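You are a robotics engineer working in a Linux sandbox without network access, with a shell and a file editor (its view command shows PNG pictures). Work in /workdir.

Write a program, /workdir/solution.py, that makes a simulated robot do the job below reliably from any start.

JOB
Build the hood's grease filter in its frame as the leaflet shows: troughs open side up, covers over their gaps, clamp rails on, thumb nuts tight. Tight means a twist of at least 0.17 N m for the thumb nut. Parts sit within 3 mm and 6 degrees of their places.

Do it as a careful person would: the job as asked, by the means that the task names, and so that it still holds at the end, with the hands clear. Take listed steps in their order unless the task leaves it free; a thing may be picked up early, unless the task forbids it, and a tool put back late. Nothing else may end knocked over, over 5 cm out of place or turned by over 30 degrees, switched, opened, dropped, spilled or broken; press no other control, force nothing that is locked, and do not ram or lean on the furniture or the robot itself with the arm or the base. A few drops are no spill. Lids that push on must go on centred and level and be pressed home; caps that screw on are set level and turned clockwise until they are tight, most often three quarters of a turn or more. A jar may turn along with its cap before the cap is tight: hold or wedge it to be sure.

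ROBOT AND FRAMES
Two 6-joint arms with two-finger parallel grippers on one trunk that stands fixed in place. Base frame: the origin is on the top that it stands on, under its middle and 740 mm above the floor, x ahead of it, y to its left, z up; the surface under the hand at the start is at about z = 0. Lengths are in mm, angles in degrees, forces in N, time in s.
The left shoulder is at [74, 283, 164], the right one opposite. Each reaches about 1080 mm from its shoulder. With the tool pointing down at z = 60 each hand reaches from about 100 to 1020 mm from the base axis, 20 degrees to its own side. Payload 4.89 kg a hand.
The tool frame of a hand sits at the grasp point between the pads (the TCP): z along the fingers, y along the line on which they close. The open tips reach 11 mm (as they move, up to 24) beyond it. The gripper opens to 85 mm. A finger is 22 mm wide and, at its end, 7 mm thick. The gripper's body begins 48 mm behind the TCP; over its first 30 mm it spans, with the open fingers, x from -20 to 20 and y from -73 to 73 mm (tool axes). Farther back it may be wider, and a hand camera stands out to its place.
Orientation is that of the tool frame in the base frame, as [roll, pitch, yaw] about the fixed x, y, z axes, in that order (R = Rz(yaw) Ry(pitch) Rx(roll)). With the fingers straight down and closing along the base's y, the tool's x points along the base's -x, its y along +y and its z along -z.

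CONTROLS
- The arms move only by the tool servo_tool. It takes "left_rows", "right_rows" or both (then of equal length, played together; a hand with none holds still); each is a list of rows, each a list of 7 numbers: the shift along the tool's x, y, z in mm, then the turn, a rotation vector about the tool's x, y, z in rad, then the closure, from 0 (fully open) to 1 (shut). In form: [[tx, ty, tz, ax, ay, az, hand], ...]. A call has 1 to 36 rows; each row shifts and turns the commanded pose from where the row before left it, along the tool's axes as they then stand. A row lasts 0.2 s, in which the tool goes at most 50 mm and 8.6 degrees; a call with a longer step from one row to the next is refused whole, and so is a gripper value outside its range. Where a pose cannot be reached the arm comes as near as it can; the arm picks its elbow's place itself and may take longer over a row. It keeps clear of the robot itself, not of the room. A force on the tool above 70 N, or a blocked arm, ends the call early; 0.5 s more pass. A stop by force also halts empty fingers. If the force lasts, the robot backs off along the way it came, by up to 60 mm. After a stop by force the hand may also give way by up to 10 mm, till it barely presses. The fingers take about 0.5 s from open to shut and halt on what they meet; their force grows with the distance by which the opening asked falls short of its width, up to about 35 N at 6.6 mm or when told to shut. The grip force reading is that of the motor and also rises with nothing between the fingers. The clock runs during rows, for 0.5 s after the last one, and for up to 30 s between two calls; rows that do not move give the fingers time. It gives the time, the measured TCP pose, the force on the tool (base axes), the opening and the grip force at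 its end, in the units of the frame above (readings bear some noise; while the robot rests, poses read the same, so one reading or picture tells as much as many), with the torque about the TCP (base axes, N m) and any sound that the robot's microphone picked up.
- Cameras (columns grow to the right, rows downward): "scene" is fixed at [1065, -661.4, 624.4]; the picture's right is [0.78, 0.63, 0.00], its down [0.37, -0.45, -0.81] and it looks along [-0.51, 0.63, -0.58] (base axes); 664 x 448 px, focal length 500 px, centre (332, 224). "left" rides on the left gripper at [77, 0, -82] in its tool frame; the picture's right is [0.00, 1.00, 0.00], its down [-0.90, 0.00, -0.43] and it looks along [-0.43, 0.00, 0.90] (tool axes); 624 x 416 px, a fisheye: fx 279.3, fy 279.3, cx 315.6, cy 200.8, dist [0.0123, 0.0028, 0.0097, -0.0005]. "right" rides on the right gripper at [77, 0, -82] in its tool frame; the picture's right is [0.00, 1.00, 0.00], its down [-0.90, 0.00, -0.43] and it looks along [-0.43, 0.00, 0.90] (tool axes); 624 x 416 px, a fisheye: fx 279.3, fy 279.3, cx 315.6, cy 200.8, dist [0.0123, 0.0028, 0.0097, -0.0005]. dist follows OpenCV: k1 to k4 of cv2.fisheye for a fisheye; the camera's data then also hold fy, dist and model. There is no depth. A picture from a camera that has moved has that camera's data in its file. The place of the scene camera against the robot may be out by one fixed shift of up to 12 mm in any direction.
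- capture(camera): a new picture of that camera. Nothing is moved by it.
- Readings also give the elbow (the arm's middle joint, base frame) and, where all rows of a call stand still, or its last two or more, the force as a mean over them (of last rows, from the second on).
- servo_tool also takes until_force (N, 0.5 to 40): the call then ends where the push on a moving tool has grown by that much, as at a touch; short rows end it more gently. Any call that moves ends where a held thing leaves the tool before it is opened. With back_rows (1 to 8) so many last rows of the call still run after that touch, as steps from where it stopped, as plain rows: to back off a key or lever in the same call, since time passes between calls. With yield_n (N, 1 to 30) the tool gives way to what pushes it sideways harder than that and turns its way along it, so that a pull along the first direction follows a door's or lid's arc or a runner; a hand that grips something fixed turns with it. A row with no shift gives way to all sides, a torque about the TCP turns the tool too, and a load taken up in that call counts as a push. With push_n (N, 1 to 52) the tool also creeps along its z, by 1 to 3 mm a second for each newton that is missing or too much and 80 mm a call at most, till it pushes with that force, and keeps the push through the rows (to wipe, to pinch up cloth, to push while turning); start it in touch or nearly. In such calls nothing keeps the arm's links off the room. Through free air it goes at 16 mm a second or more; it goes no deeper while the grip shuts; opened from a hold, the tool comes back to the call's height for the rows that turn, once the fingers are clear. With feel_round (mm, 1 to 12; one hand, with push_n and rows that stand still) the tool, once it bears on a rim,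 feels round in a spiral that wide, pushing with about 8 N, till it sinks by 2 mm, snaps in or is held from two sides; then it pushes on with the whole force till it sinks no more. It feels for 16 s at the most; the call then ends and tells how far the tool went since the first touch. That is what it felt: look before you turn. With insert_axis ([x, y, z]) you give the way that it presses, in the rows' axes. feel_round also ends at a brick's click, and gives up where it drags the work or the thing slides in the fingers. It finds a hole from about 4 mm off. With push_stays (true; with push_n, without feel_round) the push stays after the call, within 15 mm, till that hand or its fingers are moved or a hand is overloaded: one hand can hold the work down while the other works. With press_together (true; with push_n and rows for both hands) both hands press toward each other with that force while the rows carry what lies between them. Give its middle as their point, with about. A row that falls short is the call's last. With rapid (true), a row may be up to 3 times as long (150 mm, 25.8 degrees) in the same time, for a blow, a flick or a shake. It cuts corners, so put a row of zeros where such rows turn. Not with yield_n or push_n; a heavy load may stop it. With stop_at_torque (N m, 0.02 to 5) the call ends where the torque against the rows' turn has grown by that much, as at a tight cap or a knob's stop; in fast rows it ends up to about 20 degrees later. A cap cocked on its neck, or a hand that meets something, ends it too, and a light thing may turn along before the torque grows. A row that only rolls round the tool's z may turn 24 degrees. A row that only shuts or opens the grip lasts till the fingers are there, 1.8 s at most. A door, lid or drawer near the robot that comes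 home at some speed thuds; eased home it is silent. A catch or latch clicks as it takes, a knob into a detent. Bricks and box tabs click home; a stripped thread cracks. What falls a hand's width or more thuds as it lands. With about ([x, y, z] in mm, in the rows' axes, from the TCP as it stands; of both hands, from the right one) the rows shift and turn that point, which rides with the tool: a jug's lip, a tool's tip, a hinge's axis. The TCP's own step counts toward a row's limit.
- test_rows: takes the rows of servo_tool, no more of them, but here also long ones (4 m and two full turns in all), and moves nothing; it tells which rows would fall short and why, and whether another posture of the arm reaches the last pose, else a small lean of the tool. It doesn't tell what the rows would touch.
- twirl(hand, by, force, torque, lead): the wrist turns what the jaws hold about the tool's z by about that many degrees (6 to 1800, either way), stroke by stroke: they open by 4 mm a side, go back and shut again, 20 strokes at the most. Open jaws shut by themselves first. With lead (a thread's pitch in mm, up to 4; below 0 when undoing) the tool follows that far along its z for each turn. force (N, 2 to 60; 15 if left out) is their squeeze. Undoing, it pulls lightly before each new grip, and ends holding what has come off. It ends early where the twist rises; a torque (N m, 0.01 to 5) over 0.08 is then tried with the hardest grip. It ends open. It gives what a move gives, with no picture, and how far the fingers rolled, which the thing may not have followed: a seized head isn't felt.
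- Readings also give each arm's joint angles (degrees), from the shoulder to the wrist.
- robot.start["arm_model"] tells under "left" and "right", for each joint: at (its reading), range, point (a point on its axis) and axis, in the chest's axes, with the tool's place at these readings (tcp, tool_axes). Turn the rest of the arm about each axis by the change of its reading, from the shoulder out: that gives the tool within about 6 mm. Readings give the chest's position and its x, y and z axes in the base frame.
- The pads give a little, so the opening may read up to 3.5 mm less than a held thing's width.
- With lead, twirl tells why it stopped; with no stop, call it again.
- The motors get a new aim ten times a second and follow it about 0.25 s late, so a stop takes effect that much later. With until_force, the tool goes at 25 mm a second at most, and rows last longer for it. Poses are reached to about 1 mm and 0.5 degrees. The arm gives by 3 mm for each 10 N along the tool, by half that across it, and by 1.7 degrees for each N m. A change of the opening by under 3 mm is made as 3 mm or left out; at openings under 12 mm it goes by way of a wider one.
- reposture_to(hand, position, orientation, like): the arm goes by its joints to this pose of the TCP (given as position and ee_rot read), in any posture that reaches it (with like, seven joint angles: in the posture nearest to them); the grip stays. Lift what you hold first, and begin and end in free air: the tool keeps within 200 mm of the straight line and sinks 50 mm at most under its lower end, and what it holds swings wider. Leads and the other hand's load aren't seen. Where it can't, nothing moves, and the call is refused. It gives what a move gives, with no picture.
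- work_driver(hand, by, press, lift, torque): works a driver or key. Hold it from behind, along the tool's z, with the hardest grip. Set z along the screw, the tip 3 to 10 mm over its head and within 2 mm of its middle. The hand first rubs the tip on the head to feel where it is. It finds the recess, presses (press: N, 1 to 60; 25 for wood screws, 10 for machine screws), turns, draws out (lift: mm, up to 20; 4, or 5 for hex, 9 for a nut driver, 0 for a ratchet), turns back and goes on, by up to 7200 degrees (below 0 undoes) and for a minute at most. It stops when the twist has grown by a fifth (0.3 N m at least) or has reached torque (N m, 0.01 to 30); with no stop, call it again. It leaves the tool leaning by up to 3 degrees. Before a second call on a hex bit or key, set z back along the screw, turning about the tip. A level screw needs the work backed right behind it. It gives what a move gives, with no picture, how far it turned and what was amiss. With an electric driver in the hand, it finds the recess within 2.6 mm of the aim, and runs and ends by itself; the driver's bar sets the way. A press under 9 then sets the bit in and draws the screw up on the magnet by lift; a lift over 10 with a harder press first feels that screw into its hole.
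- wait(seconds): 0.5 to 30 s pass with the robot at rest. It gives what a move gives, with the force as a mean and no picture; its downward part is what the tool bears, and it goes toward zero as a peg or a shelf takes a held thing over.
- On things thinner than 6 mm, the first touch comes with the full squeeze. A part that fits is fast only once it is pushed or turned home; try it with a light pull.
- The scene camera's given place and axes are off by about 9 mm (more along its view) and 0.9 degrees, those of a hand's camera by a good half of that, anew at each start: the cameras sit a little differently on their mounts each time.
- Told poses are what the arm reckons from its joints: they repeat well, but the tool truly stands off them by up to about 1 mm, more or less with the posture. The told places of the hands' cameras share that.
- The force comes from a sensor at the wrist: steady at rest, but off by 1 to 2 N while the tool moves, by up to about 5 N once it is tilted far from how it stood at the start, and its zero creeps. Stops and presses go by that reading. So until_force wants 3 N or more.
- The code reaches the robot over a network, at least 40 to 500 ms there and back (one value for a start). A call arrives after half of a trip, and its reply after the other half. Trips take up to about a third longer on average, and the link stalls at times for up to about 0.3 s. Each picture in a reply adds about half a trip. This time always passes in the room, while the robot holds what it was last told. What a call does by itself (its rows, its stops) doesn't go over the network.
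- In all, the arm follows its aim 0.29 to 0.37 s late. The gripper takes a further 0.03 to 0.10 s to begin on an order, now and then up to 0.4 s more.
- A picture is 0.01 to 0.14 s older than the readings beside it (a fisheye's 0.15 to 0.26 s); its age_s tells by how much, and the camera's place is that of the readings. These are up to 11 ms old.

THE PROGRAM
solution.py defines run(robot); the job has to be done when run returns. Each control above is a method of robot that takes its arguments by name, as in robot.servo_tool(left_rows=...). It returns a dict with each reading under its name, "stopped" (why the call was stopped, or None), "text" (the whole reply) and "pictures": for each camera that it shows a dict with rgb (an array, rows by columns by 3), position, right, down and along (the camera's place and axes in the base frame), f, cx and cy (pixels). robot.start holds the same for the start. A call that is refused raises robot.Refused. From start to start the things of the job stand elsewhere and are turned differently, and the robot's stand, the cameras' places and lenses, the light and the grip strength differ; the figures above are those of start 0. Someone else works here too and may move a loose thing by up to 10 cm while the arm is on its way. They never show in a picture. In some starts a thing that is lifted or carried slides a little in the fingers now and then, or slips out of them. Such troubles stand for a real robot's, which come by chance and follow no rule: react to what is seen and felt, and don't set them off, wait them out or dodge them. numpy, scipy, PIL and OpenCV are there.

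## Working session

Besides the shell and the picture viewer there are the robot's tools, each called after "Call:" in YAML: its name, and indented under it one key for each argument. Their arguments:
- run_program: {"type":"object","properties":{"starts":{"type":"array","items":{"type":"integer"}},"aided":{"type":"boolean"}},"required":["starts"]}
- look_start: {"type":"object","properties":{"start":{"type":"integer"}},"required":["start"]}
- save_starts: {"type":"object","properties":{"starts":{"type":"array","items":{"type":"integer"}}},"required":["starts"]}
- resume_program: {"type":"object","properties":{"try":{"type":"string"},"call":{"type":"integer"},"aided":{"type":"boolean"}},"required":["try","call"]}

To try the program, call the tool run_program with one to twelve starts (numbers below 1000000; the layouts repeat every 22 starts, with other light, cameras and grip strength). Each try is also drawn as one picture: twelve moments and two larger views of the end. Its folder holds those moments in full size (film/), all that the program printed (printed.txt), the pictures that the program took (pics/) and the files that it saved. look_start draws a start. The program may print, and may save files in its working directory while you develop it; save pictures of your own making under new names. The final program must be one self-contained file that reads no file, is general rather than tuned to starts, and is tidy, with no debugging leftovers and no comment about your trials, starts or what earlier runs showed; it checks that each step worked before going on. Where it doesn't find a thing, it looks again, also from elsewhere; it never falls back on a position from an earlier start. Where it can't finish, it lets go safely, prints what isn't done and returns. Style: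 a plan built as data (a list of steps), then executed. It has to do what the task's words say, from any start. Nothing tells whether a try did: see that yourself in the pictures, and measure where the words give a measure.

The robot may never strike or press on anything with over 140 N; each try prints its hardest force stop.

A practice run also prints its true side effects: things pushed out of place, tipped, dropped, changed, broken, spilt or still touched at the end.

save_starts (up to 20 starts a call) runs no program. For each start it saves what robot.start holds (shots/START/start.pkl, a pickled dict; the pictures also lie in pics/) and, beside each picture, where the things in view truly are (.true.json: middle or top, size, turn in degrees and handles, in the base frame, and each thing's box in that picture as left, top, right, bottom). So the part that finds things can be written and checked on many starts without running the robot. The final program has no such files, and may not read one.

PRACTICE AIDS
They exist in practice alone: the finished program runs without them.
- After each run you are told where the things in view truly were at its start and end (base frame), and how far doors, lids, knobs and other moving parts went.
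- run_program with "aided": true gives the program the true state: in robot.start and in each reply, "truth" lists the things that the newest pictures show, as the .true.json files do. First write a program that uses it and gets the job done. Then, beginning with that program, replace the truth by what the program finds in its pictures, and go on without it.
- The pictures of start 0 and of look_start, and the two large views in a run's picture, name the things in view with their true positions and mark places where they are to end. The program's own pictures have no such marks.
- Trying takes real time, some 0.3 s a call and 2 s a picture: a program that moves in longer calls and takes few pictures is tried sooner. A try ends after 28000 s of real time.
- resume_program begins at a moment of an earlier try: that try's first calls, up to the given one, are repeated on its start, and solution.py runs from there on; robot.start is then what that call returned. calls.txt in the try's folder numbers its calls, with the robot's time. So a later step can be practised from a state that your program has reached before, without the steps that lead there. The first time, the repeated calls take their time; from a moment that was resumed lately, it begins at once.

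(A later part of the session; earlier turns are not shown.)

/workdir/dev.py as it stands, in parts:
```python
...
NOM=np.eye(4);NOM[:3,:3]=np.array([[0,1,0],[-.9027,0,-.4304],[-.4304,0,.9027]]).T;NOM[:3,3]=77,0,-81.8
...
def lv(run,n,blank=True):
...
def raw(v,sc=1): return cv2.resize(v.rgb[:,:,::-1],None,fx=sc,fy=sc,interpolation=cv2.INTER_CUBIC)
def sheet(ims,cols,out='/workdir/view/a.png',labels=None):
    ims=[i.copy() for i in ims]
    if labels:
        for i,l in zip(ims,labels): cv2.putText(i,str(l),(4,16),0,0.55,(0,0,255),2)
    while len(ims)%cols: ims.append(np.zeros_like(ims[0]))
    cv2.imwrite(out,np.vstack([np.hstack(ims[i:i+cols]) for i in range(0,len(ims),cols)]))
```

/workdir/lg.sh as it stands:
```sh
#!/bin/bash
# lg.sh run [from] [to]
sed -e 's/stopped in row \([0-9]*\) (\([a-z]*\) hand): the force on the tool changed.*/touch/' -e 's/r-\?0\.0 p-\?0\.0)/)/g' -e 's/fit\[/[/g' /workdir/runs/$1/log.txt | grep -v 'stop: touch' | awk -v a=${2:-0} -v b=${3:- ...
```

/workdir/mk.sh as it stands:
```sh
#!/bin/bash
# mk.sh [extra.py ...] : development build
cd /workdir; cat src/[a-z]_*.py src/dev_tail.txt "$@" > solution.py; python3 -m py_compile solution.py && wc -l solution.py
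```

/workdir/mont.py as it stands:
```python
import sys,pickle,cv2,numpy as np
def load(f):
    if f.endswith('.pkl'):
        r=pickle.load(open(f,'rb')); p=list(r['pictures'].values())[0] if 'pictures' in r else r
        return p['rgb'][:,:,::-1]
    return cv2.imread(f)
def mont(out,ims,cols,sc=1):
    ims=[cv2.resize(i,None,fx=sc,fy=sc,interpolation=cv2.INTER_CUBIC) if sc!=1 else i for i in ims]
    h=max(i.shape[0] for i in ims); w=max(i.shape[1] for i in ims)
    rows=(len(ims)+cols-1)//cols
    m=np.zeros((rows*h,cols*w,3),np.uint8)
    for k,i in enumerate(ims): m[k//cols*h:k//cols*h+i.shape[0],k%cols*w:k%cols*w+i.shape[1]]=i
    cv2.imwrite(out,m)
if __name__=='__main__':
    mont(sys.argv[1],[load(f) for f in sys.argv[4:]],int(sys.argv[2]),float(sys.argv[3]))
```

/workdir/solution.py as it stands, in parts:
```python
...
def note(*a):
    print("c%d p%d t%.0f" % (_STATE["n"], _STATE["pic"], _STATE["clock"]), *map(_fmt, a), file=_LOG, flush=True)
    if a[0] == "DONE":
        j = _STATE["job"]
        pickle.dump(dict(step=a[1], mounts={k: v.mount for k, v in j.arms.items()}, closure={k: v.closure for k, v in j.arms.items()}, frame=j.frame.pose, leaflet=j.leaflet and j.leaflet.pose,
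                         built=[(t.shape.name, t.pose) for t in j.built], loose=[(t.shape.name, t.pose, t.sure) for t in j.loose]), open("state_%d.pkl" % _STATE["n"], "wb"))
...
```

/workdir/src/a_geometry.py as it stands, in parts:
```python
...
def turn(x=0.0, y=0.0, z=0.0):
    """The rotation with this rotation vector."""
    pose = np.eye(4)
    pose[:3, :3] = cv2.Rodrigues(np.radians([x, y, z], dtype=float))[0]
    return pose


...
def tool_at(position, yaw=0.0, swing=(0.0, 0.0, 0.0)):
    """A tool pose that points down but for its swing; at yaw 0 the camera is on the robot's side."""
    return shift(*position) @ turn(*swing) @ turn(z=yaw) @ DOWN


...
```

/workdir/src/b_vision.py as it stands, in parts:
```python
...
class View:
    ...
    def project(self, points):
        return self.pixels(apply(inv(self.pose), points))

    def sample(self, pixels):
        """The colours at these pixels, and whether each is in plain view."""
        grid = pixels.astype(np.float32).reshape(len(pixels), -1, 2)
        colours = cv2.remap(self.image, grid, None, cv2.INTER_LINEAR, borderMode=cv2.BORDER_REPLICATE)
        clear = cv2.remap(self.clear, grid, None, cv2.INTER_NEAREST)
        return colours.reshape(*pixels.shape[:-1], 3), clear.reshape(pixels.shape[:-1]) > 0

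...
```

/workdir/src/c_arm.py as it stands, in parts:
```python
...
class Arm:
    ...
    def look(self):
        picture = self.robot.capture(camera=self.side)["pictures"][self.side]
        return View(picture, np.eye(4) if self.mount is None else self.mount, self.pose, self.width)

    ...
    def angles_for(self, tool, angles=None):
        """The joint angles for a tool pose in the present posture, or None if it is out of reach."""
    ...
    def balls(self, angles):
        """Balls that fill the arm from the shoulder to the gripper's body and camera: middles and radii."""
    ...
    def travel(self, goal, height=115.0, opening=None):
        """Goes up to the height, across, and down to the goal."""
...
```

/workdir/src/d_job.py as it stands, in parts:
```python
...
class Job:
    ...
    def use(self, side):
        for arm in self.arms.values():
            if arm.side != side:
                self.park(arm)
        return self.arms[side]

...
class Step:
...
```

```bash
cd /workdir && ./lg.sh 011_start88 0 140; ls runs/011_start88 | head -20
```

```text
c7 p3 t11 survey (507.1 15.1 0.0 y95.3 ) (276.1 56.8 3.9 y83.6 r0.3 p0.3) (-0.2 1.2 -1.1 y0.3 )
c7 p3 t11 DONE survey by the left hand
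c14 p6 t28 survey (507.2 16.1 0.0 y95.2 ) (272.4 63.2 -0.8 y83.0 r0.7 p-0.3) (2.1 2.1 -2.5 y-1.0 r0.2 p-0.2)
c14 p6 t28 DONE survey by the right hand
c16 p7 t34 scan troug(570.3 -295.5 8.2 y90.3 r-0.4 p0.0)0.80 troug(438.7 -295.5 6.9 y90.1 r-0.2 p0.0)0.76 troug(504.4 -295.6 7.7 y90.3 r-0.4 p-0.1)0.75 troug(369.0 -295.9 7.6 y90.2 r13.0 p-0.1)0.72
c18 p8 t38 bar [0.71 0.69 0.71] (571.1 -295.4 7.1 y89.9 ) (-316.0 -35.2 7.1 y-5.3 )
c20 p9 t41 pre [0.53 0.68 0.54] (-0.2 -0.1 -0.0 y-0.2 )
c25 p9 t48 grip 0.76 40.00
c28 p10 t52 held [0.65 0.26 0.61] (-0.7 -0.0 -3.0 y-0.0 r-0.0 p1.3)
c28 p10 t52 frame [0.76 0.77 0.77] (0.0 0.9 0.2 y0.1 )
c30 p11 t54 held [0.32 0.60 0.35] (0.6 0.0 0.0 y0.0 r0.0 p-2.5)
c30 p11 t54 frame [0.74 0.73 0.73] (-0.1 -1.3 0.3 y-0.0 )
c34 p11 t61 set -2.34 [0.6, -0.4, 1.4] [-0.17, 0.04, 0.06]
c39 p12 t66 frame [0.77 0.77 0.77] (-0.1 0.4 0.1 y0.0 )
c39 p12 t66 bar [0.86 0.63 0.83] (596.8 23.3 1.0 y-84.6 r-2.4 p1.2) (-0.9 -89.8 0.4 y-179.9 r-2.4 p1.2)
c39 p12 t66 DONE trough 1
c42 p13 t71 bar [0.88 0.74 0.86] (439.3 -295.4 5.3 y90.0 r-3.5 p-0.7) (-303.8 96.3 4.7 y-5.2 r-3.5 p-0.7)
c44 p14 t74 pre [0.72 0.54 0.71] (-0.0 -0.1 -0.0 y0.0 )
c47 p14 t78 grip 0.76 40.50
c50 p15 t82 held [0.58 0.57 0.58] (-0.2 -0.0 -0.0 y-0.0 r-0.0 p-0.2)
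c50 p15 t82 frame [0.80 0.76 0.78] (-0.1 0.4 -0.1 y0.0 )
c52 p16 t84 held [0.64 0.51 0.63] (0.1 -0.0 0.0 y0.0 r-0.0 p0.1)
c52 p16 t84 frame [0.83 0.69 0.72] (-0.1 -0.1 0.1 y-0.0 )
c56 p16 t91 set -2.91 [0.5, 0.3, 0.5] [0.04, 0.06, 0.0]
c61 p17 t97 frame [0.82 0.76 0.77] (0.1 -0.4 -0.1 y-0.0 )
c61 p17 t97 bar [0.87 0.77 0.86] (537.1 18.6 0.4 y-84.7 r-4.1 p1.1) (-0.0 -29.8 -0.2 y-180.0 r-4.1 p1.1)
c64 p18 t100 pre [0.67 0.47 0.66] (-0.8 -0.2 -0.0 y-0.0 )
c69 p18 t107 grip 0.54 40.00
c72 p19 t110 held [0.76 0.60 0.74] (1.7 -0.0 0.0 y0.0 r-0.0 p-0.3)
c72 p19 t110 frame [0.78 0.69 0.72] (0.1 0.7 0.1 y-0.0 )
c74 p20 t112 held [0.77 0.83 0.77] (-0.7 0.0 0.0 y0.0 r0.0 p0.1)
c74 p20 t112 frame [0.84 0.67 0.72] (-0.2 -0.3 -0.0 y0.0 )
c78 p20 t119 set -2.45 [-0.1, -0.2, -0.2] [-0.03, 0.02, -0.04]
c83 p21 t125 frame [0.81 0.75 0.77] (0.2 -0.1 -0.1 y0.0 )
c83 p21 t125 bar [0.88 0.74 0.86] (537.5 18.9 0.4 y-84.4 r4.5 p0.9) (0.2 -30.5 -0.1 y-179.7 r4.5 p0.9)
c86 p22 t128 pre [0.72 0.58 0.70] (0.6 0.0 -0.0 y0.0 )
c89 p22 t133 grip 0.77 40.00
c92 p23 t136 held [0.57 0.54 0.56] (1.9 0.0 0.0 y0.0 r0.0 p-1.2)
c92 p23 t136 frame [0.77 0.69 0.72] (0.1 -0.1 -0.0 y-0.0 )
c94 p24 t138 held [0.65 0.71 0.66] (-0.9 -0.0 0.0 y-0.0 r0.0 p0.6)
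c94 p24 t138 frame [0.80 0.63 0.68] (-0.1 0.1 0.2 y-0.0 )
c98 p24 t145 set 6.18 [0.4, 0.4, 1.3] [0.05, 0.05, 0.01]
c101 p25 t148 held [0.71 0.79 0.72] (-0.2 -0.0 0.1 y-0.0 r-0.0 p6.8)
c101 p25 t148 frame [0.83 0.67 0.72] (-0.1 0.2 0.1 y0.0 )
c105 p25 t154 set 4.33 [0.0, 0.8, 2.0] [-0.22, -0.05, 0.02]
c108 p26 t157 held [0.70 0.71 0.70] (-1.2 0.0 0.1 y0.0 r0.0 p6.8)
c108 p26 t157 frame [0.79 0.70 0.72] (0.2 -0.1 0.0 y0.0 )
c112 p26 t164 set -3.29 [-0.2, 0.0, 0.3] [0.04, -0.04, 0.02]
c117 p27 t170 frame [0.77 0.75 0.76] (1.1 -0.3 -0.1 y0.0 )
c117 p27 t170 bar [0.86 0.74 0.84] (537.9 16.7 1.7 y-85.0 r-2.6 p1.6) (-2.0 -30.5 1.1 y179.8 r-2.6 p1.6)
c117 p27 t170 DONE trough 2
c120 p28 t174 bar [0.88 0.72 0.85] (508.8 -295.2 5.5 y90.1 r3.0 p-0.6) (-309.8 27.0 4.9 y-5.1 r3.0 p-0.6)
c122 p29 t177 pre [0.78 0.51 0.75] (0.1 -0.1 -0.0 y-0.1 )
c127 p29 t184 grip 0.64 40.50
c130 p30 t188 held [0.50 0.60 0.51] (2.9 0.0 3.0 y0.0 r0.0 p0.5)
c130 p30 t188 frame [0.87 0.66 0.74] (-0.0 -0.0 -0.1 y-0.0 )
c132 p31 t190 held [0.53 0.71 0.55] (-3.1 -0.0 -0.0 y-0.0 r-0.0 p-1.8)
c132 p31 t190 frame [0.75 0.63 0.67] (0.5 0.1 0.1 y0.1 )
c136 p31 t198 set 0.17 [-0.4, 0.7, 0.5] [-0.12, -0.02, -0.02]
calls.txt
film
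film.png
log.txt
model.pkl
pics
printed.txt
solution.py
state_117.pkl
state_14.pkl
state_161.pkl
state_206.pkl
state_244.pkl
state_266.pkl
state_285.pkl
state_307.pkl
state_329.pkl
state_39.pkl
state_7.pkl
v001.pkl
```

```bash
cd /workdir && python3 -c "
import pickle,numpy as np
m=pickle.load(open('runs/011_start94/model.pkl','rb'))
for s in m:
    print(s)
    for k,v in m[s].items(): print('  ',k,v)
"; grep -n "stop:\|TROUBLE" runs/011_start94/log.txt | grep -v "force on the tool changed" | cut -c1-250; ls runs/011_start94/film runs/011_start94/pics | head -30; cat runs/011_start94/printed.txt | head -30
```

```text
left
   at [3.67, -0.52, 0.0, 91.43, 90.87, 89.98, 3.61]
   range [[-170.0, 170.0], [-95.0, 112.0], [0.0, 0.0], [2.0, 164.0], [-66.0, 273.0], [-170.0, 170.0], [-175.0, 175.0]]
   point [[60.0, 420.0, 0.0], [51.2, 282.3, 0.0], [51.2, 282.3, 0.0], [55.7, 413.3, 425.0], [446.8, 388.2, 418.8], [438.7, 261.4, 418.8], [538.4, 255.0, 318.7]]
   axis [[0.0, 0.0, -1.0], [0.064, 0.998, 0.0], [0.0, 0.0, 0.0], [0.064, 0.998, 0.0], [-0.064, -0.998, 0.0], [0.998, -0.064, -0.0007], [0.0008, 0.0004, 1.0]]
   slides [False, False, False, False, False, False, False]
   tcp [538.3, 255.0, 176.7]
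   tool_axes [[-1.0, 0.001, 0.0008], [0.001, 1.0, -0.0004], [-0.0008, -0.0004, -1.0]]
right
   at [-0.04, 4.42, 0.0, 98.33, 102.74, 90.01, -0.02]
   range [[-170.0, 170.0], [-95.0, 112.0], [0.0, 0.0], [2.0, 164.0], [-66.0, 273.0], [-170.0, 170.0], [-175.0, 175.0]]
   point [[60.0, -420.0, 0.0], [60.1, -282.0, 0.0], [60.1, -282.0, 0.0], [92.7, -413.0, 423.8], [475.1, -413.3, 337.3], [475.2, -286.3, 337.3], [575.2, -286.4, 237.3]]
   axis [[0.0, 0.0, 1.0], [0.0008, 1.0, 0.0], [0.0, 0.0, 0.0], [0.0008, 1.0, 0.0], [-0.0008, -1.0, 0.0], [-1.0, 0.0008, 0.0001], [-0.0001, -0.0002, -1.0]]
   slides [False, False, False, False, False, False, False]
   tcp [575.2, -286.5, 95.2]
   tool_axes [[-1.0, 0.0003, 0.0001], [0.0003, 1.0, -0.0002], [-0.0001, -0.0002, -1.0]]
106:c215 p49 t324 TROUBLE the cover is not where it was
110:c222 p51 t335   stop: stopped in row 3 (left hand): the arm was blocked; the commanded pose is now the measured one
111:c222 p51 t335 TROUBLE the left arm fell short of [425. -71.  78.]: stopped in row 3 (left hand): the arm was blocked; the commanded pose is now the measured one
113:c225 p52 t342   stop: stopped in row 7 (left hand): the arm was blocked; the commanded pose is now the measured one
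114:c225 p52 t342 TROUBLE the left arm fell short of [415. -99. 109.]: stopped in row 7 (left hand): the arm was blocked; the commanded pose is now the measured one
120:c238 p55 t360 TROUBLE the cover is not well in the fingers
126:c247 p59 t374 TROUBLE the cover is not where it was
128:c252 p60 t383   stop: stopped in row 8 (left hand): the arm was blocked; the commanded pose is now the measured one
129:c252 p60 t383 TROUBLE the left arm fell short of [414. -71. 111.]: stopped in row 8 (left hand): the arm was blocked; the commanded pose is now the measured one
135:c263 p63 t401 TROUBLE the cover is not well in the fingers
runs/011_start94/film:
00_0s.png
01_35s.png
02_53s.png
03_77s.png
04_100s.png
05_121s.png
06_154s.png
07_182s.png
08_227s.png
09_283s.png
10_333s.png
11_406s.png

runs/011_start94/pics:
000_left.json
000_left.png
000_right.json
000_right.png
000_scene.json
000_scene.png
003_left.json
003_left.png
006_left.json
006_left.png
008_left.json
008_left.png
012_right.json
012_right.png
015_right.json
cover 1: the cover is not where it was
cover 1: the left arm fell short of [425. -71.  78.]: stopped in row 3 (left hand): the arm was blocked; the commanded pose is now the measured one
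cover 1: the left arm fell short of [415. -99. 109.]: stopped in row 7 (left hand): the arm was blocked; the commanded pose is now the measured one
cover 1: the cover is not well in the fingers
cover 1: the cover is not where it was
cover 1: the left arm fell short of [414. -71. 111.]: stopped in row 8 (left hand): the arm was blocked; the commanded pose is now the measured one
cover 1: the cover is not well in the fingers
Not done: cover 1, cover 2, cover 3, clamp rail 1, clamp rail 2, thumb nut 1, thumb nut 2, thumb nut 3, thumb nut 4
```

View /workdir/start0/pics/000_scene.png

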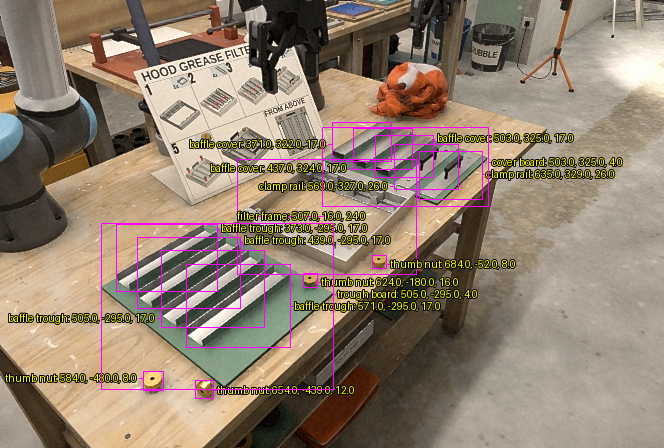

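```bash
cd /workdir && cat > x_map.py <<'EOF'
def _map(job, side):
    arm = job.use(side)
    s = arm.sign
    for pos, yaw, pitch in (((420, 120*s, 420), 170, 25), ((380, 130*s, 620), 170, 10), ((300, 170*s, 560), 170, 5), ((560, 40*s, 400), 170, 40), ((330, 260*s, 600), 130, 10)):
        try:
            arm.travel(tool_at(pos, -s * yaw) @ turn(y=-pitch))
            arm.look()
            note("map", arm.pose, arm.angles)
        except Trouble as t:
            note("TROUBLE", str(t))
PLAN = PLAN[:2] + [Step("map " + s, _map, s) for s in ("right", "left")]
EOF
./mk.sh x_map.py
cat > t5.py <<'EOF'
from dev import *
class R: pass
st=pickle.load(open('shots/6/start.pkl','rb'))
r=R(); r.start=st
for side in ('right','left'):
    a=Arm(r,side,dict(st)); s=a.sign
    for pos, yaw, pitch in (((420, 120*s, 420), 170, 25), ((380, 130*s, 620), 170, 10), ((300, 170*s, 560), 170, 5), ((560, 40*s, 400), 170, 40), ((330, 260*s, 600), 130, 10)):
        t=tool_at(pos, -s * yaw) @ turn(y=-pitch); q=a.angles_for(t)
        m,rad=a.balls(q) if q is not None else (None,None)
        print(side,pos,q,(t@NOM)[:3,2],(t@NOM)[:3,3], None if q is None else ((m[:,0]-rad).min(), (m[:,0]-rad)[m[:,2]<400].min()))
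    t=tool_at((400,330*s,450)); q=a.angles_for(t); m,rad=a.balls(q); print('park',q,(m[:,0]-rad).min(),(m[:,0]-rad)[m[:,2]<400].min())
for s in range(22):
    st=pickle.load(open(f'shots/{s}/start.pkl','rb')); print(s,np.round(st['pictures']['scene']['position']),np.round(st['pictures']['scene']['along'],2))
EOF
python3 t5.py
```

```text
1445 solution.py
right (420, -120, 420) [  17.13    6.74   69.76   53.95   78.89 -155.1 ] [-0.76  0.13 -0.64] [ 522.77 -138.12  461.59] (np.float64(-46.53668174100895), np.float64(-46.53668174100895))
right (380, -130, 620) [  21.05   10.49   31.54   33.44   84.86 -149.34] [-0.57  0.1  -0.81] [ 468.67 -145.63  687.19] (np.float64(-56.752732080952185), np.float64(-56.752732080952185))
right (300, -170, 560) [  21.45  -11.65   66.07   50.17   87.37 -148.64] [-0.5   0.09 -0.86] [ 382.56 -184.56  634.78] (np.float64(-120.39985645395606), np.float64(-82.5401279029226))
right (560, -40, 400) [  17.98   45.32   17.06   25.85   72.44 -157.85] [-0.9   0.16 -0.41] [669.87 -59.37 413.17] (np.float64(-48.78761356426236), np.float64(-48.78761356426236))
right (330, -260, 600) [  -1.2   -12.12   58.56   39.85   82.47 -131.63] [-0.37  0.44 -0.81] [ 387.87 -328.97  667.19] (np.float64(-76.35828296912126), np.float64(-34.082372900284085))
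park [ -7.56 -19.97  90.84  70.87  90.    -7.56] -121.00899427219366 -55.17392352515154
left (420, 120, 420) [  17.13    6.74   69.78   53.97   78.89 -155.09] [-0.76 -0.13 -0.64] [522.77 138.12 461.59] (np.float64(-46.52905085215639), np.float64(-46.52905085215639))
left (380, 130, 620) [  21.05   10.5    31.54   33.45   84.86 -149.33] [-0.57 -0.1  -0.81] [468.67 145.63 687.19] (np.float64(-56.746549683724204), np.float64(-56.746549683724204))
left (300, 170, 560) [  21.45  -11.65   66.08   50.18   87.37 -148.64] [-0.5  -0.09 -0.86] [382.56 184.56 634.78] (np.float64(-120.32110121060612), np.float64(-82.49220715874131))
left (560, 40, 400) [  17.98   45.36   17.01   25.83   72.44 -157.84] [-0.9  -0.16 -0.41] [669.87  59.37 413.17] (np.float64(-48.779472518681956), np.float64(-48.779472518681956))
left (330, 260, 600) [  -1.21  -12.11   58.56   39.84   82.48 -131.63] [-0.37 -0.44 -0.81] [387.87 328.97 667.19] (np.float64(-76.25754736506765), np.float64(-34.015601046894126))
park [ -7.57 -19.98  90.86  70.87  90.    -7.57] -121.0316096901571 -55.14939388686878
0 [1065. -661.  624.] [-0.51  0.63 -0.58]
1 [1032.  419.  835.] [-0.49 -0.38 -0.78]
2 [1176. -998.  795.] [-0.45  0.71 -0.54]
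3 [1074. -549.  762.] [-0.49  0.52 -0.7 ]
4 [ 920. -717.  674.] [-0.37  0.67 -0.65]
5 [889. 786. 692.] [-0.38 -0.63 -0.68]
6 [808. 742. 708.] [-0.31 -0.69 -0.65]
7 [1092. -860.  940.] [-0.41  0.63 -0.67]
8 [1030.  872. 1089.] [-0.37 -0.53 -0.77]
9 [1061.  506.  739.] [-0.53 -0.47 -0.7 ]
10 [ 1212. -1122.   378.] [-0.52  0.83 -0.21]
11 [910. 661. 829.] [-0.39 -0.5  -0.77]
12 [1168.  851. 1003.] [-0.47 -0.54 -0.7 ]
13 [1105. -570.  738.] [-0.54  0.54 -0.65]
14 [1256. -869.  826.] [-0.52  0.63 -0.58]
15 [1056.  478.  815.] [-0.52 -0.38 -0.77]
16 [1091.  765. 1083.] [-0.42 -0.51 -0.75]
17 [ 952. -689.  734.] [-0.41  0.62 -0.67]
18 [ 780.   50. 1080.] [-0.21 -0.06 -0.98]
19 [1071.  463.  772.] [-0.54 -0.42 -0.72]
20 [1326. -762.  970.] [-0.56  0.51 -0.65]
21 [ 961. -666.  720.] [-0.44  0.61 -0.65]
```

```bash
cd /workdir && sed -i 's/((300, 170\*s, 560), 170, 5)/((350, 150*s, 520), 170, 10)/' x_map.py && ./mk.sh x_map.py
```

```text
1445 solution.py
```

Call:
run_program:
  starts: [6,5,21,12]

```text
start 6: the program ran to its end; ended at 62 s after 35 calls; force stops 0; side effects: none; picture: runs/012_start6/film.png
truly, at the start (base frame, mm): filter frame middle [438.0, 18.0, 24.0], turned 0.0 degrees; baffle trough middle [567.0, -307.0, 17.0], turned 94.0 degrees; baffle trough middle [501.0, -312.0, 17.0], turned 94.0 degrees; baffle trough middle [435.0, -316.0, 17.0], turned 94.0 degrees; baffle trough middle [363.0, -420.0, 17.0], turned 85.0 degrees; baffle cover middle [505.0, 315.0, 17.0], turned 90.0 degrees; baffle cover middle [439.0, 315.0, 17.0], turned 90.0 degrees; baffle cover middle [373.0, 315.0, 17.0], turned 90.0 degrees; clamp rail middle [658.0, 272.0, 26.0], turned 74.0 degrees; clamp rail middle [571.0, 315.0, 26.0],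 turned 90.0 degrees; thumb nut middle [703.0, -318.0, 8.0], turned 120.0 degrees; thumb nut middle [613.0, -203.0, 16.0], turned 63.0 degrees; thumb nut middle [625.0, -400.0, 16.0], turned -75.0 degrees; thumb nut middle [626.0, -140.0, 8.0], turned 4.0 degrees; trough board middle [501.0, -312.0, 4.0], turned 94.0 degrees; cover board middle [505.0, 315.0, 4.0], turned 90.0 degrees
truly, at the end (base frame, mm): filter frame middle [441.0, 17.0, 24.0], turned -1.0 degrees; baffle trough middle [567.0, -307.0, 17.0], turned 94.0 degrees; baffle trough middle [501.0, -312.0, 17.0], turned 94.0 degrees; baffle trough middle [435.0, -316.0, 17.0], turned 94.0 degrees; baffle trough middle [363.0, -420.0, 17.0], turned 85.0 degrees; baffle cover middle [505.0, 315.0, 17.0], turned 90.0 degrees; baffle cover middle [439.0, 315.0, 17.0], turned 90.0 degrees; baffle cover middle [373.0, 315.0, 17.0], turned 90.0 degrees; clamp rail middle [658.0, 272.0, 26.0], turned 74.0 degrees; clamp rail middle [571.0, 315.0, 26.0], turned 90.0 degrees; thumb nut middle [703.0, -318.0, 8.0], turned 120.0 degrees; thumb nut middle [613.0, -203.0, 16.0], turned 63.0 degrees; thumb nut middle [625.0, -400.0, 16.0], turned -75.0 degrees; thumb nut middle [626.0, -140.0, 8.0], turned 4.0 degrees

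start 5: the program ran to its end; ended at 83 s after 36 calls; force stops 0; side effects: none; picture: runs/012_start5/film.png
truly, at the start (base frame, mm): filter frame middle [487.0, 105.0, 24.0], turned 91.0 degrees; baffle trough middle [571.0, -195.0, 17.0], turned 90.0 degrees; baffle trough middle [505.0, -195.0, 17.0], turned 90.0 degrees; baffle trough middle [439.0, -195.0, 17.0], turned 90.0 degrees; baffle trough middle [373.0, -195.0, 17.0], turned 90.0 degrees; baffle cover middle [505.0, 415.0, 17.0], turned 90.0 degrees; baffle cover middle [439.0, 415.0, 17.0], turned 90.0 degrees; baffle cover middle [366.0, 386.0, 17.0], turned 93.0 degrees; clamp rail middle [637.0, 415.0, 26.0], turned 90.0 degrees; clamp rail middle [571.0, 415.0, 26.0], turned 90.0 degrees; thumb nut middle [683.0, -290.0, 12.0], turned -91.0 degrees; thumb nut middle [685.0, -151.0, 8.0], turned 48.0 degrees; thumb nut middle [656.0, 72.0, 8.0], turned 158.0 degrees; thumb nut middle [419.0, -334.0, 8.0], turned 49.0 degrees; leaflet middle [183.0, 67.0, 133.0], turned 96.0 degrees; trough board middle [505.0, -195.0, 4.0], turned 90.0 degrees
truly, at the end (base frame, mm): filter frame middle [487.0, 105.0, 24.0], turned 91.0 degrees; baffle trough middle [571.0, -195.0, 17.0], turned 90.0 degrees; baffle trough middle [505.0, -195.0, 17.0], turned 90.0 degrees; baffle trough middle [439.0, -195.0, 17.0], turned 90.0 degrees; baffle trough middle [373.0, -195.0, 17.0], turned 90.0 degrees; baffle cover middle [505.0, 415.0, 17.0], turned 90.0 degrees; baffle cover middle [439.0, 415.0, 17.0], turned 90.0 degrees; baffle cover middle [366.0, 386.0, 17.0], turned 93.0 degrees; clamp rail middle [637.0, 415.0, 26.0], turned 90.0 degrees; clamp rail middle [571.0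, 415.0, 26.0], turned 90.0 degrees; thumb nut middle [683.0, -290.0, 12.0], turned -91.0 degrees; thumb nut middle [685.0, -151.0, 8.0], turned 48.0 degrees; thumb nut middle [656.0, 72.0, 8.0], turned 158.0 degrees; thumb nut middle [419.0, -334.0, 8.0], turned 49.0 degrees

start 21: the program ran to its end; ended at 65 s after 36 calls; force stops 0; side effects: none; picture: runs/012_start21/film.png
truly, at the start (base frame, mm): filter frame middle [454.0, -32.0, 24.0], turned 86.0 degrees; baffle trough middle [574.0, -354.0, 17.0], turned 86.0 degrees; baffle trough middle [509.0, -349.0, 17.0], turned 86.0 degrees; baffle trough middle [443.0, -345.0, 17.0], turned 86.0 degrees; baffle trough middle [369.0, -351.0, 17.0], turned -106.0 degrees; baffle cover middle [507.0, 278.0, 17.0], turned 86.0 degrees; baffle cover middle [441.0, 283.0, 17.0], turned 86.0 degrees; baffle cover middle [375.0, 287.0, 17.0], turned 86.0 degrees; clamp rail middle [638.0, 270.0, 26.0], turned 86.0 degrees; clamp rail middle [572.0, 274.0, 26.0], turned 86.0 degrees; thumb nut middle [628.0, -400.0, 16.0], turned 37.0 degrees; thumb nut middle [634.0, -185.0, 8.0], turned -7.0 degrees; thumb nut middle [668.0, -271.0, 16.0], turned -180.0 degrees; thumb nut middle [655.0, -78.0, 8.0], turned 154.0 degrees; cover board middle [507.0, 278.0, 4.0], turned 86.0 degrees; trough board middle [509.0, -349.0, 4.0], turned 86.0 degrees
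truly, at the end (base frame, mm): filter frame middle [455.0, -32.0, 24.0], turned 87.0 degrees; baffle trough middle [574.0, -354.0, 17.0], turned 86.0 degrees; baffle trough middle [509.0, -349.0, 17.0], turned 86.0 degrees; baffle trough middle [443.0, -345.0, 17.0], turned 86.0 degrees; baffle trough middle [369.0, -351.0, 17.0], turned -106.0 degrees; baffle cover middle [507.0, 278.0, 17.0], turned 86.0 degrees; baffle cover middle [441.0, 283.0, 17.0], turned 86.0 degrees; baffle cover middle [375.0, 287.0, 17.0], turned 86.0 degrees; clamp rail middle [638.0, 270.0, 26.0], turned 86.0 degrees; clamp rail middle [572.0, 274.0, 26.0], turned 86.0 degrees; thumb nut middle [628.0, -400.0, 16.0], turned 37.0 degrees; thumb nut middle [634.0, -185.0, 8.0], turned -7.0 degrees; thumb nut middle [668.0, -271.0, 16.0], turned -180.0 degrees; thumb nut middle [655.0, -78.0, 8.0], turned 154.0 degrees

start 12: the program ran to its end; ended at 63 s after 35 calls; force stops 0; side effects: none; picture: runs/012_start12/film.png
truly, at the start (base frame, mm): filter frame middle [502.0, 56.0, 24.0], turned 87.0 degrees; baffle trough middle [571.0, -245.0, 17.0], turned 90.0 degrees; baffle trough middle [505.0, -245.0, 17.0], turned 90.0 degrees; baffle trough middle [439.0, -245.0, 17.0], turned 90.0 degrees; baffle trough middle [352.0, -334.0, 17.0], turned -80.0 degrees; baffle cover middle [504.0, 363.0, 17.0], turned 88.0 degrees; baffle cover middle [438.0, 365.0, 17.0], turned 88.0 degrees; baffle cover middle [372.0, 368.0, 17.0], turned 88.0 degrees; clamp rail middle [635.0, 358.0, 26.0], turned 88.0 degrees; clamp rail middle [570.0, 360.0, 26.0], turned 88.0 degrees; thumb nut middle [651.0, -368.0, 16.0], turned -32.0 degrees; thumb nut middle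 [678.0, -262.0, 10.0], turned -144.0 degrees; thumb nut middle [687.0, -62.0, 8.0], turned 103.0 degrees; thumb nut middle [352.0, -179.0, 16.0], turned -30.0 degrees; cover board middle [504.0, 363.0, 4.0], turned 88.0 degrees; trough board middle [505.0, -245.0, 4.0], turned 90.0 degrees
truly, at the end (base frame, mm): filter frame middle [502.0, 56.0, 24.0], turned 87.0 degrees; baffle trough middle [571.0, -245.0, 17.0], turned 90.0 degrees; baffle trough middle [505.0, -245.0, 17.0], turned 90.0 degrees; baffle trough middle [439.0, -245.0, 17.0], turned 90.0 degrees; baffle trough middle [352.0, -334.0, 17.0], turned -80.0 degrees; baffle cover middle [504.0, 363.0, 17.0], turned 88.0 degrees; baffle cover middle [438.0, 365.0, 17.0], turned 88.0 degrees; baffle cover middle [372.0, 368.0, 17.0], turned 88.0 degrees; clamp rail middle [635.0, 358.0, 26.0], turned 88.0 degrees; clamp rail middle [570.0, 360.0, 26.0], turned 88.0 degrees; thumb nut middle [651.0, -368.0, 16.0], turned -32.0 degrees; thumb nut middle [678.0, -262.0, 10.0], turned -144.0 degrees; thumb nut middle [687.0, -62.0, 8.0], turned 103.0 degrees; thumb nut middle [352.0, -179.0, 16.0], turned -30.0 degrees
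```

```bash
cd /workdir && cat runs/012_start6/log.txt | cut -c1-200 && python3 -c "
from dev import *
vs=[lv('012_start6',n) for n in (7,8,9,11,12,13,14,16)]
sheet([raw(v) for v in vs],2,labels=(7,8,9,11,12,13,14,16))
"
```

```text
c7 p3 t10 survey (438.1 18.3 0.0 y-0.2 r0.0 p0.0) (267.9 48.8 -0.5 y89.6 r0.0 p-0.4) (2.2 -2.7 -9.0 y-0.1 r-0.1 p-0.2)
c7 p3 t10 DONE survey by the left hand
c14 p6 t26 survey (438.7 17.6 0.0 y-0.2 r0.0 p0.0) (269.0 48.3 -0.2 y89.9 r0.1 p0.0) (-2.2 -2.7 3.5 y0.4 r0.5 p0.1)
c14 p6 t26 DONE survey by the right hand
c16 p7 t30 map (418.7 -119.5 420.6 y-10.2 r-179.9 p24.9) [17.2, 6.5, 69.9, 54.1, 78.7, -154.9]
c18 p8 t32 map (380.6 -129.6 619.7 y-10.2 r179.7 p10.1) [21.1, 10.9, 31.0, 33.1, 85.0, -149.1]
c20 p9 t33 map (350.8 -149.6 521.0 y-10.0 r180.0 p10.1) [19.9, -5.5, 67.0, 52.7, 85.0, -150.4]
c22 p10 t35 map (559.8 -39.6 399.5 y-9.8 r179.9 p39.8) [18.1, 45.5, 16.8, 25.8, 72.6, -157.9]
c24 p11 t38 map (329.8 -259.9 600.0 y-50.1 r-179.8 p10.0) [-1.3, -12.2, 58.6, 39.9, 82.4, -131.7]
c24 p11 t38 DONE map right
c27 p12 t48 map (418.4 119.2 420.5 y9.6 r179.7 p25.2) [17.1, 6.7, 69.8, 53.7, 78.7, -155.4]
c29 p13 t50 map (380.4 129.7 619.9 y10.1 r-179.7 p10.0) [21.2, 10.8, 31.1, 33.2, 85.1, -149.1]
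c31 p14 t52 map (349.8 149.8 520.2 y9.9 r179.9 p10.0) [19.9, -5.8, 67.3, 52.9, 84.9, -150.5]
c32 p14 t54   stop: stopped in row 10 (left hand): the arm was blocked (upper arm on something outside); the commanded pose is now the measured one
c32 p14 t54 TROUBLE the left arm fell short of [560.  40. 400.]: stopped in row 10 (left hand): the arm was blocked (upper arm on something outside); the commanded pose is now the measured one
c34 p15 t58 map (329.9 258.7 600.9 y49.8 r180.0 p10.1) [-0.9, -11.9, 58.1, 39.6, 82.4, -131.6]
c34 p15 t58 DONE map left
c35 p15 t62 END real 231 cpu 5Traceback (most recent call last):
  File "<string>", line 3, in <module>
    vs=[lv('012_start6',n) for n in (7,8,9,11,12,13,14,16)]
        ~~^^^^^^^^^^^^^^^^
  File "/workdir/dev.py", line 32, in lv
    d=pickle.load(open(glob.glob(f'/workdir/runs/{run}')[0]+'/v%03d.pkl'%n,'rb')); p=dict(d['pic']); p['rgb']=cv2.imdecode(d['png'],1)
                  ~~~~^^^^^^^^^^^^^^^^^^^^^^^^^^^^^^^^^^^^^^^^^^^^^^^^^^^^^^^^^^
FileNotFoundError: [Errno 2] No such file or directory: '/workdir/runs/012_start6/v016.pkl'
```

View /workdir/view/a.png

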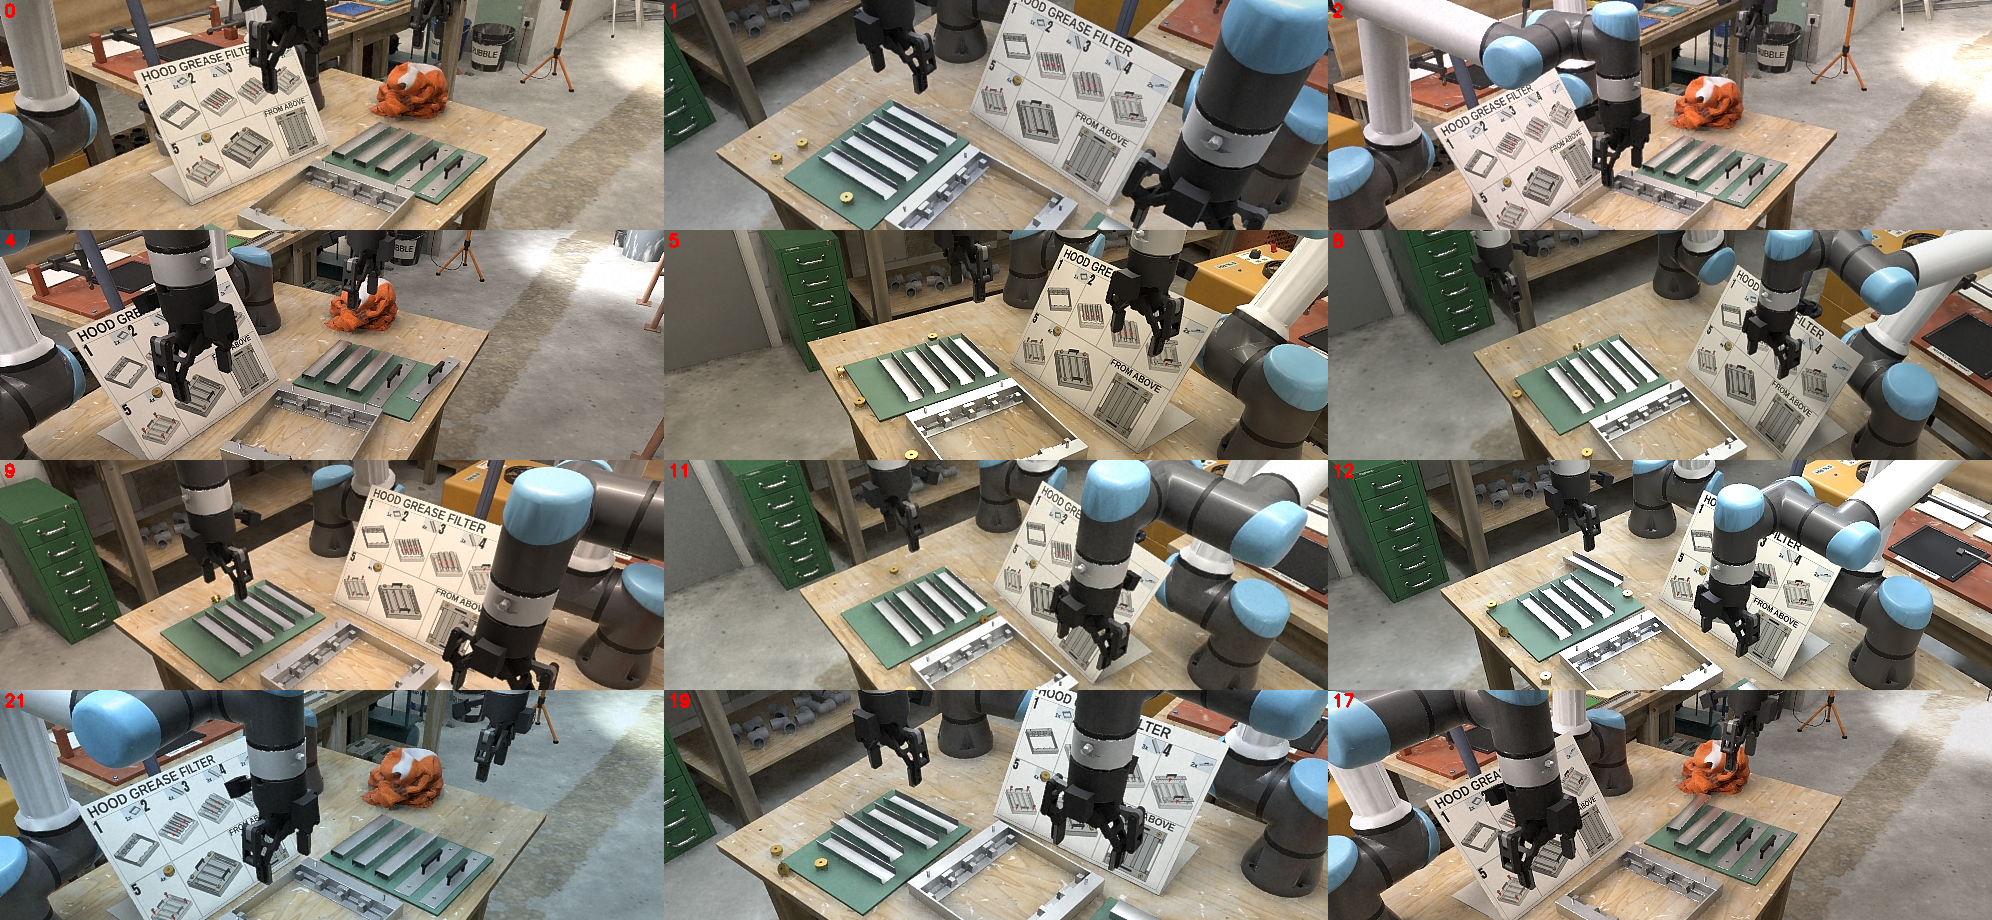

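```bash
cd /workdir && grep -h "stop\|TROUBLE" runs/012_*/log.txt | cut -c1-150; python3 -c "
from dev import *
ns=(7,8,9,11,12,13,14,15)
vs=[lv('012_start6',n) for n in ns]
sheet([raw(v) for v in vs],3,labels=ns)
"
```

```text
c32 p14 t55   stop: stopped in row 13 (left hand): the arm was blocked (upper arm on something outside); the commanded pose is now the measured one
c32 p14 t55 TROUBLE the left arm fell short of [560.  40. 400.]: stopped in row 13 (left hand): the arm was blocked (upper arm on something outside); 
c32 p14 t54   stop: stopped in row 10 (left hand): the arm was blocked (upper arm on something outside); the commanded pose is now the measured one
c32 p14 t54 TROUBLE the left arm fell short of [560.  40. 400.]: stopped in row 10 (left hand): the arm was blocked (upper arm on something outside); 
```

View /workdir/view/a.png

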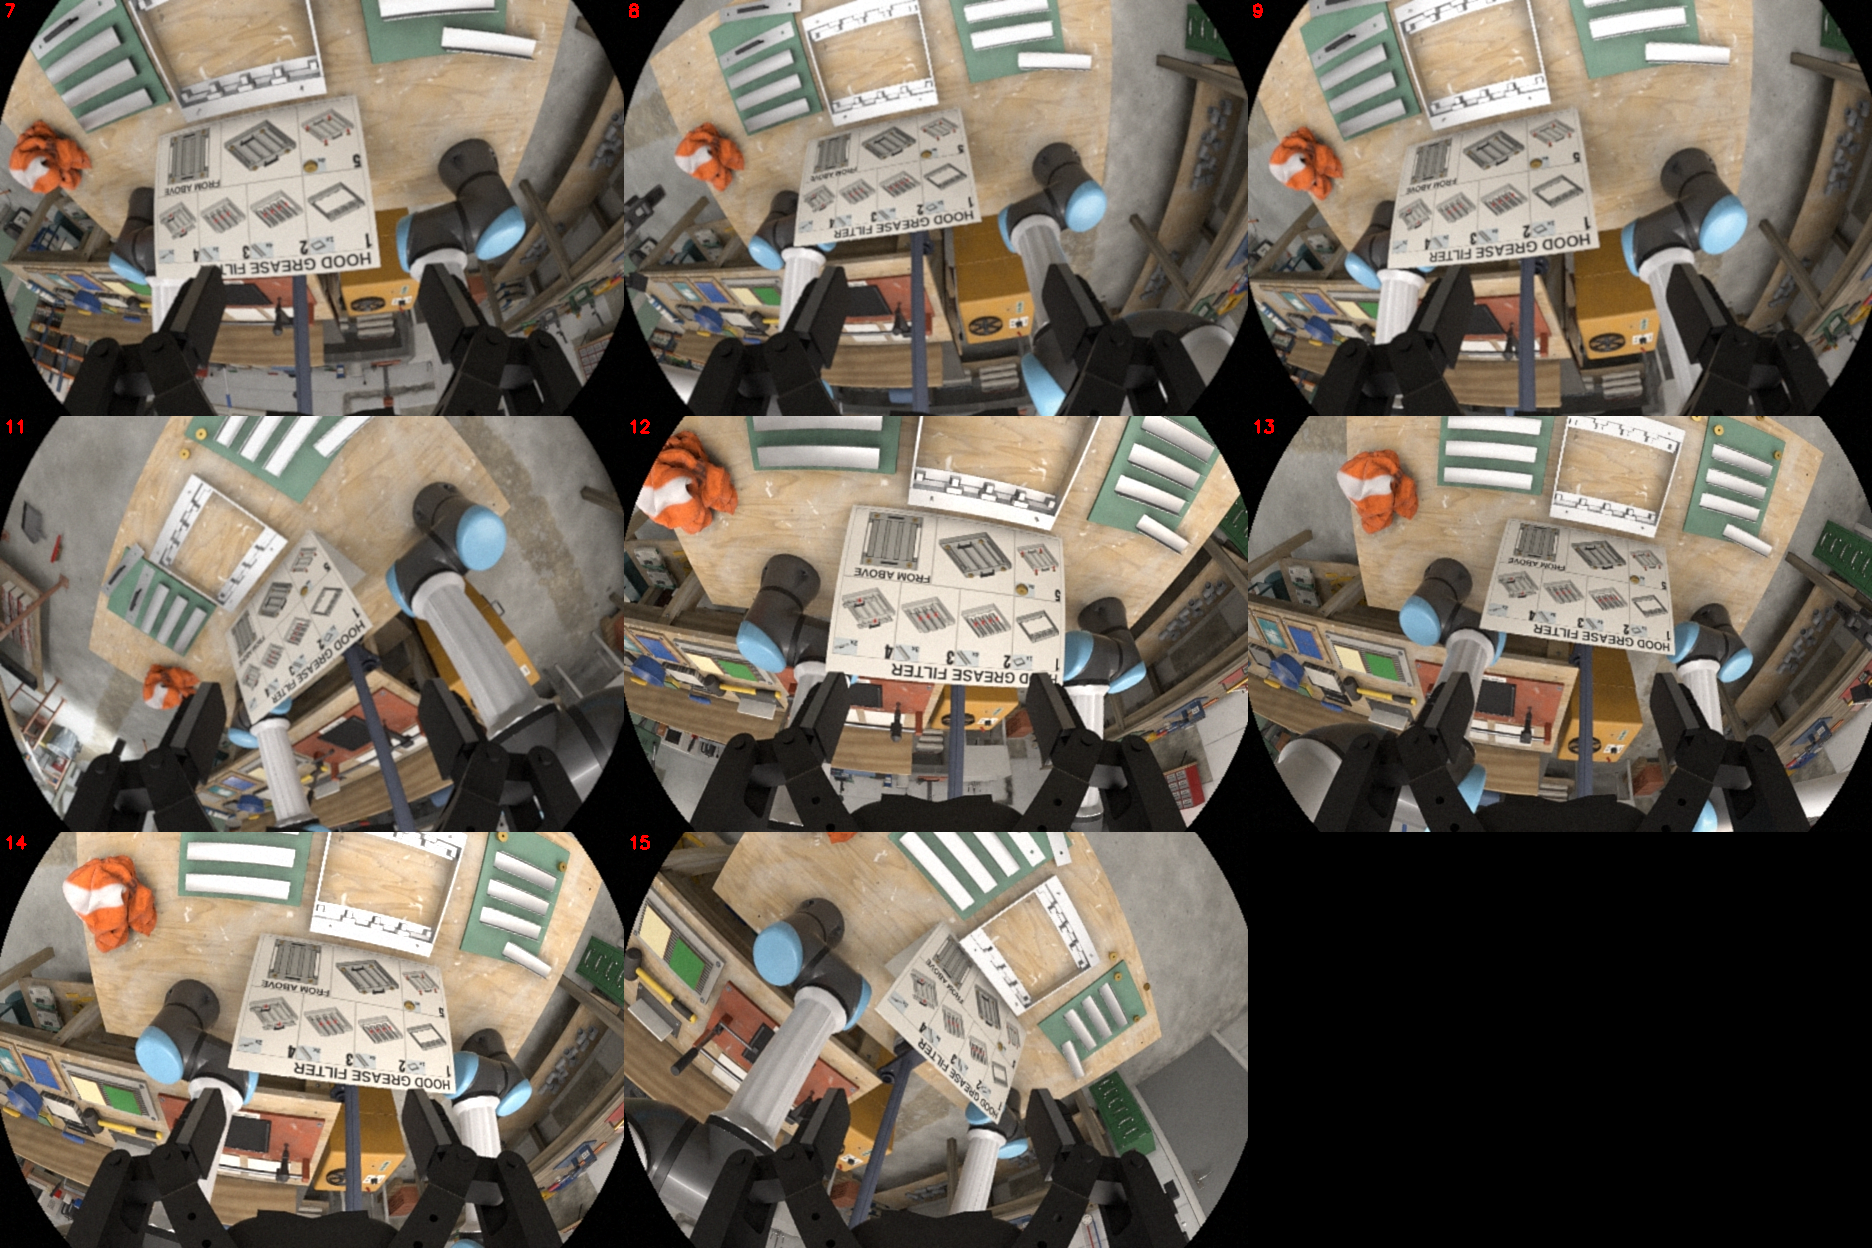

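```bash
cd /workdir && cat > t6.py <<'EOF'
from dev import *
z=float(sys.argv[1]); ims=[];lab=[]
for s in sys.argv[2].split(','):
  for n in map(int,sys.argv[3].split(',')):
    if not os.path.exists(f'runs/012_start{s}/v{n:03d}.pkl'): n-=1
    v=lv('012_start'+s,n)
    x,y=np.meshgrid(np.arange(-400,100,2.),np.arange(800,-700,-2.),indexing='ij')
    im,_=v.sample(v.project(np.dstack([x,y,np.full_like(x,z)])))
    im=im.clip(0,255).astype(np.uint8)[:,:,::-1].copy()
    for xx in (-300,-200,-100,0): im[(xx+400)//2,::4]=(0,0,255)
    for yy in range(-600,800,200): im[::4,(800-yy)//2]=(0,0,255); cv2.putText(im,str(yy),((800-yy)//2+2,245),0,.4,(0,0,255))
    ims.append(im); lab.append(f'{s}/{n}')
sheet(ims,2,labels=lab)
EOF
python3 t6.py 160 6 7,8,9,11,12,13,14,15
```

```text
(no output)
```

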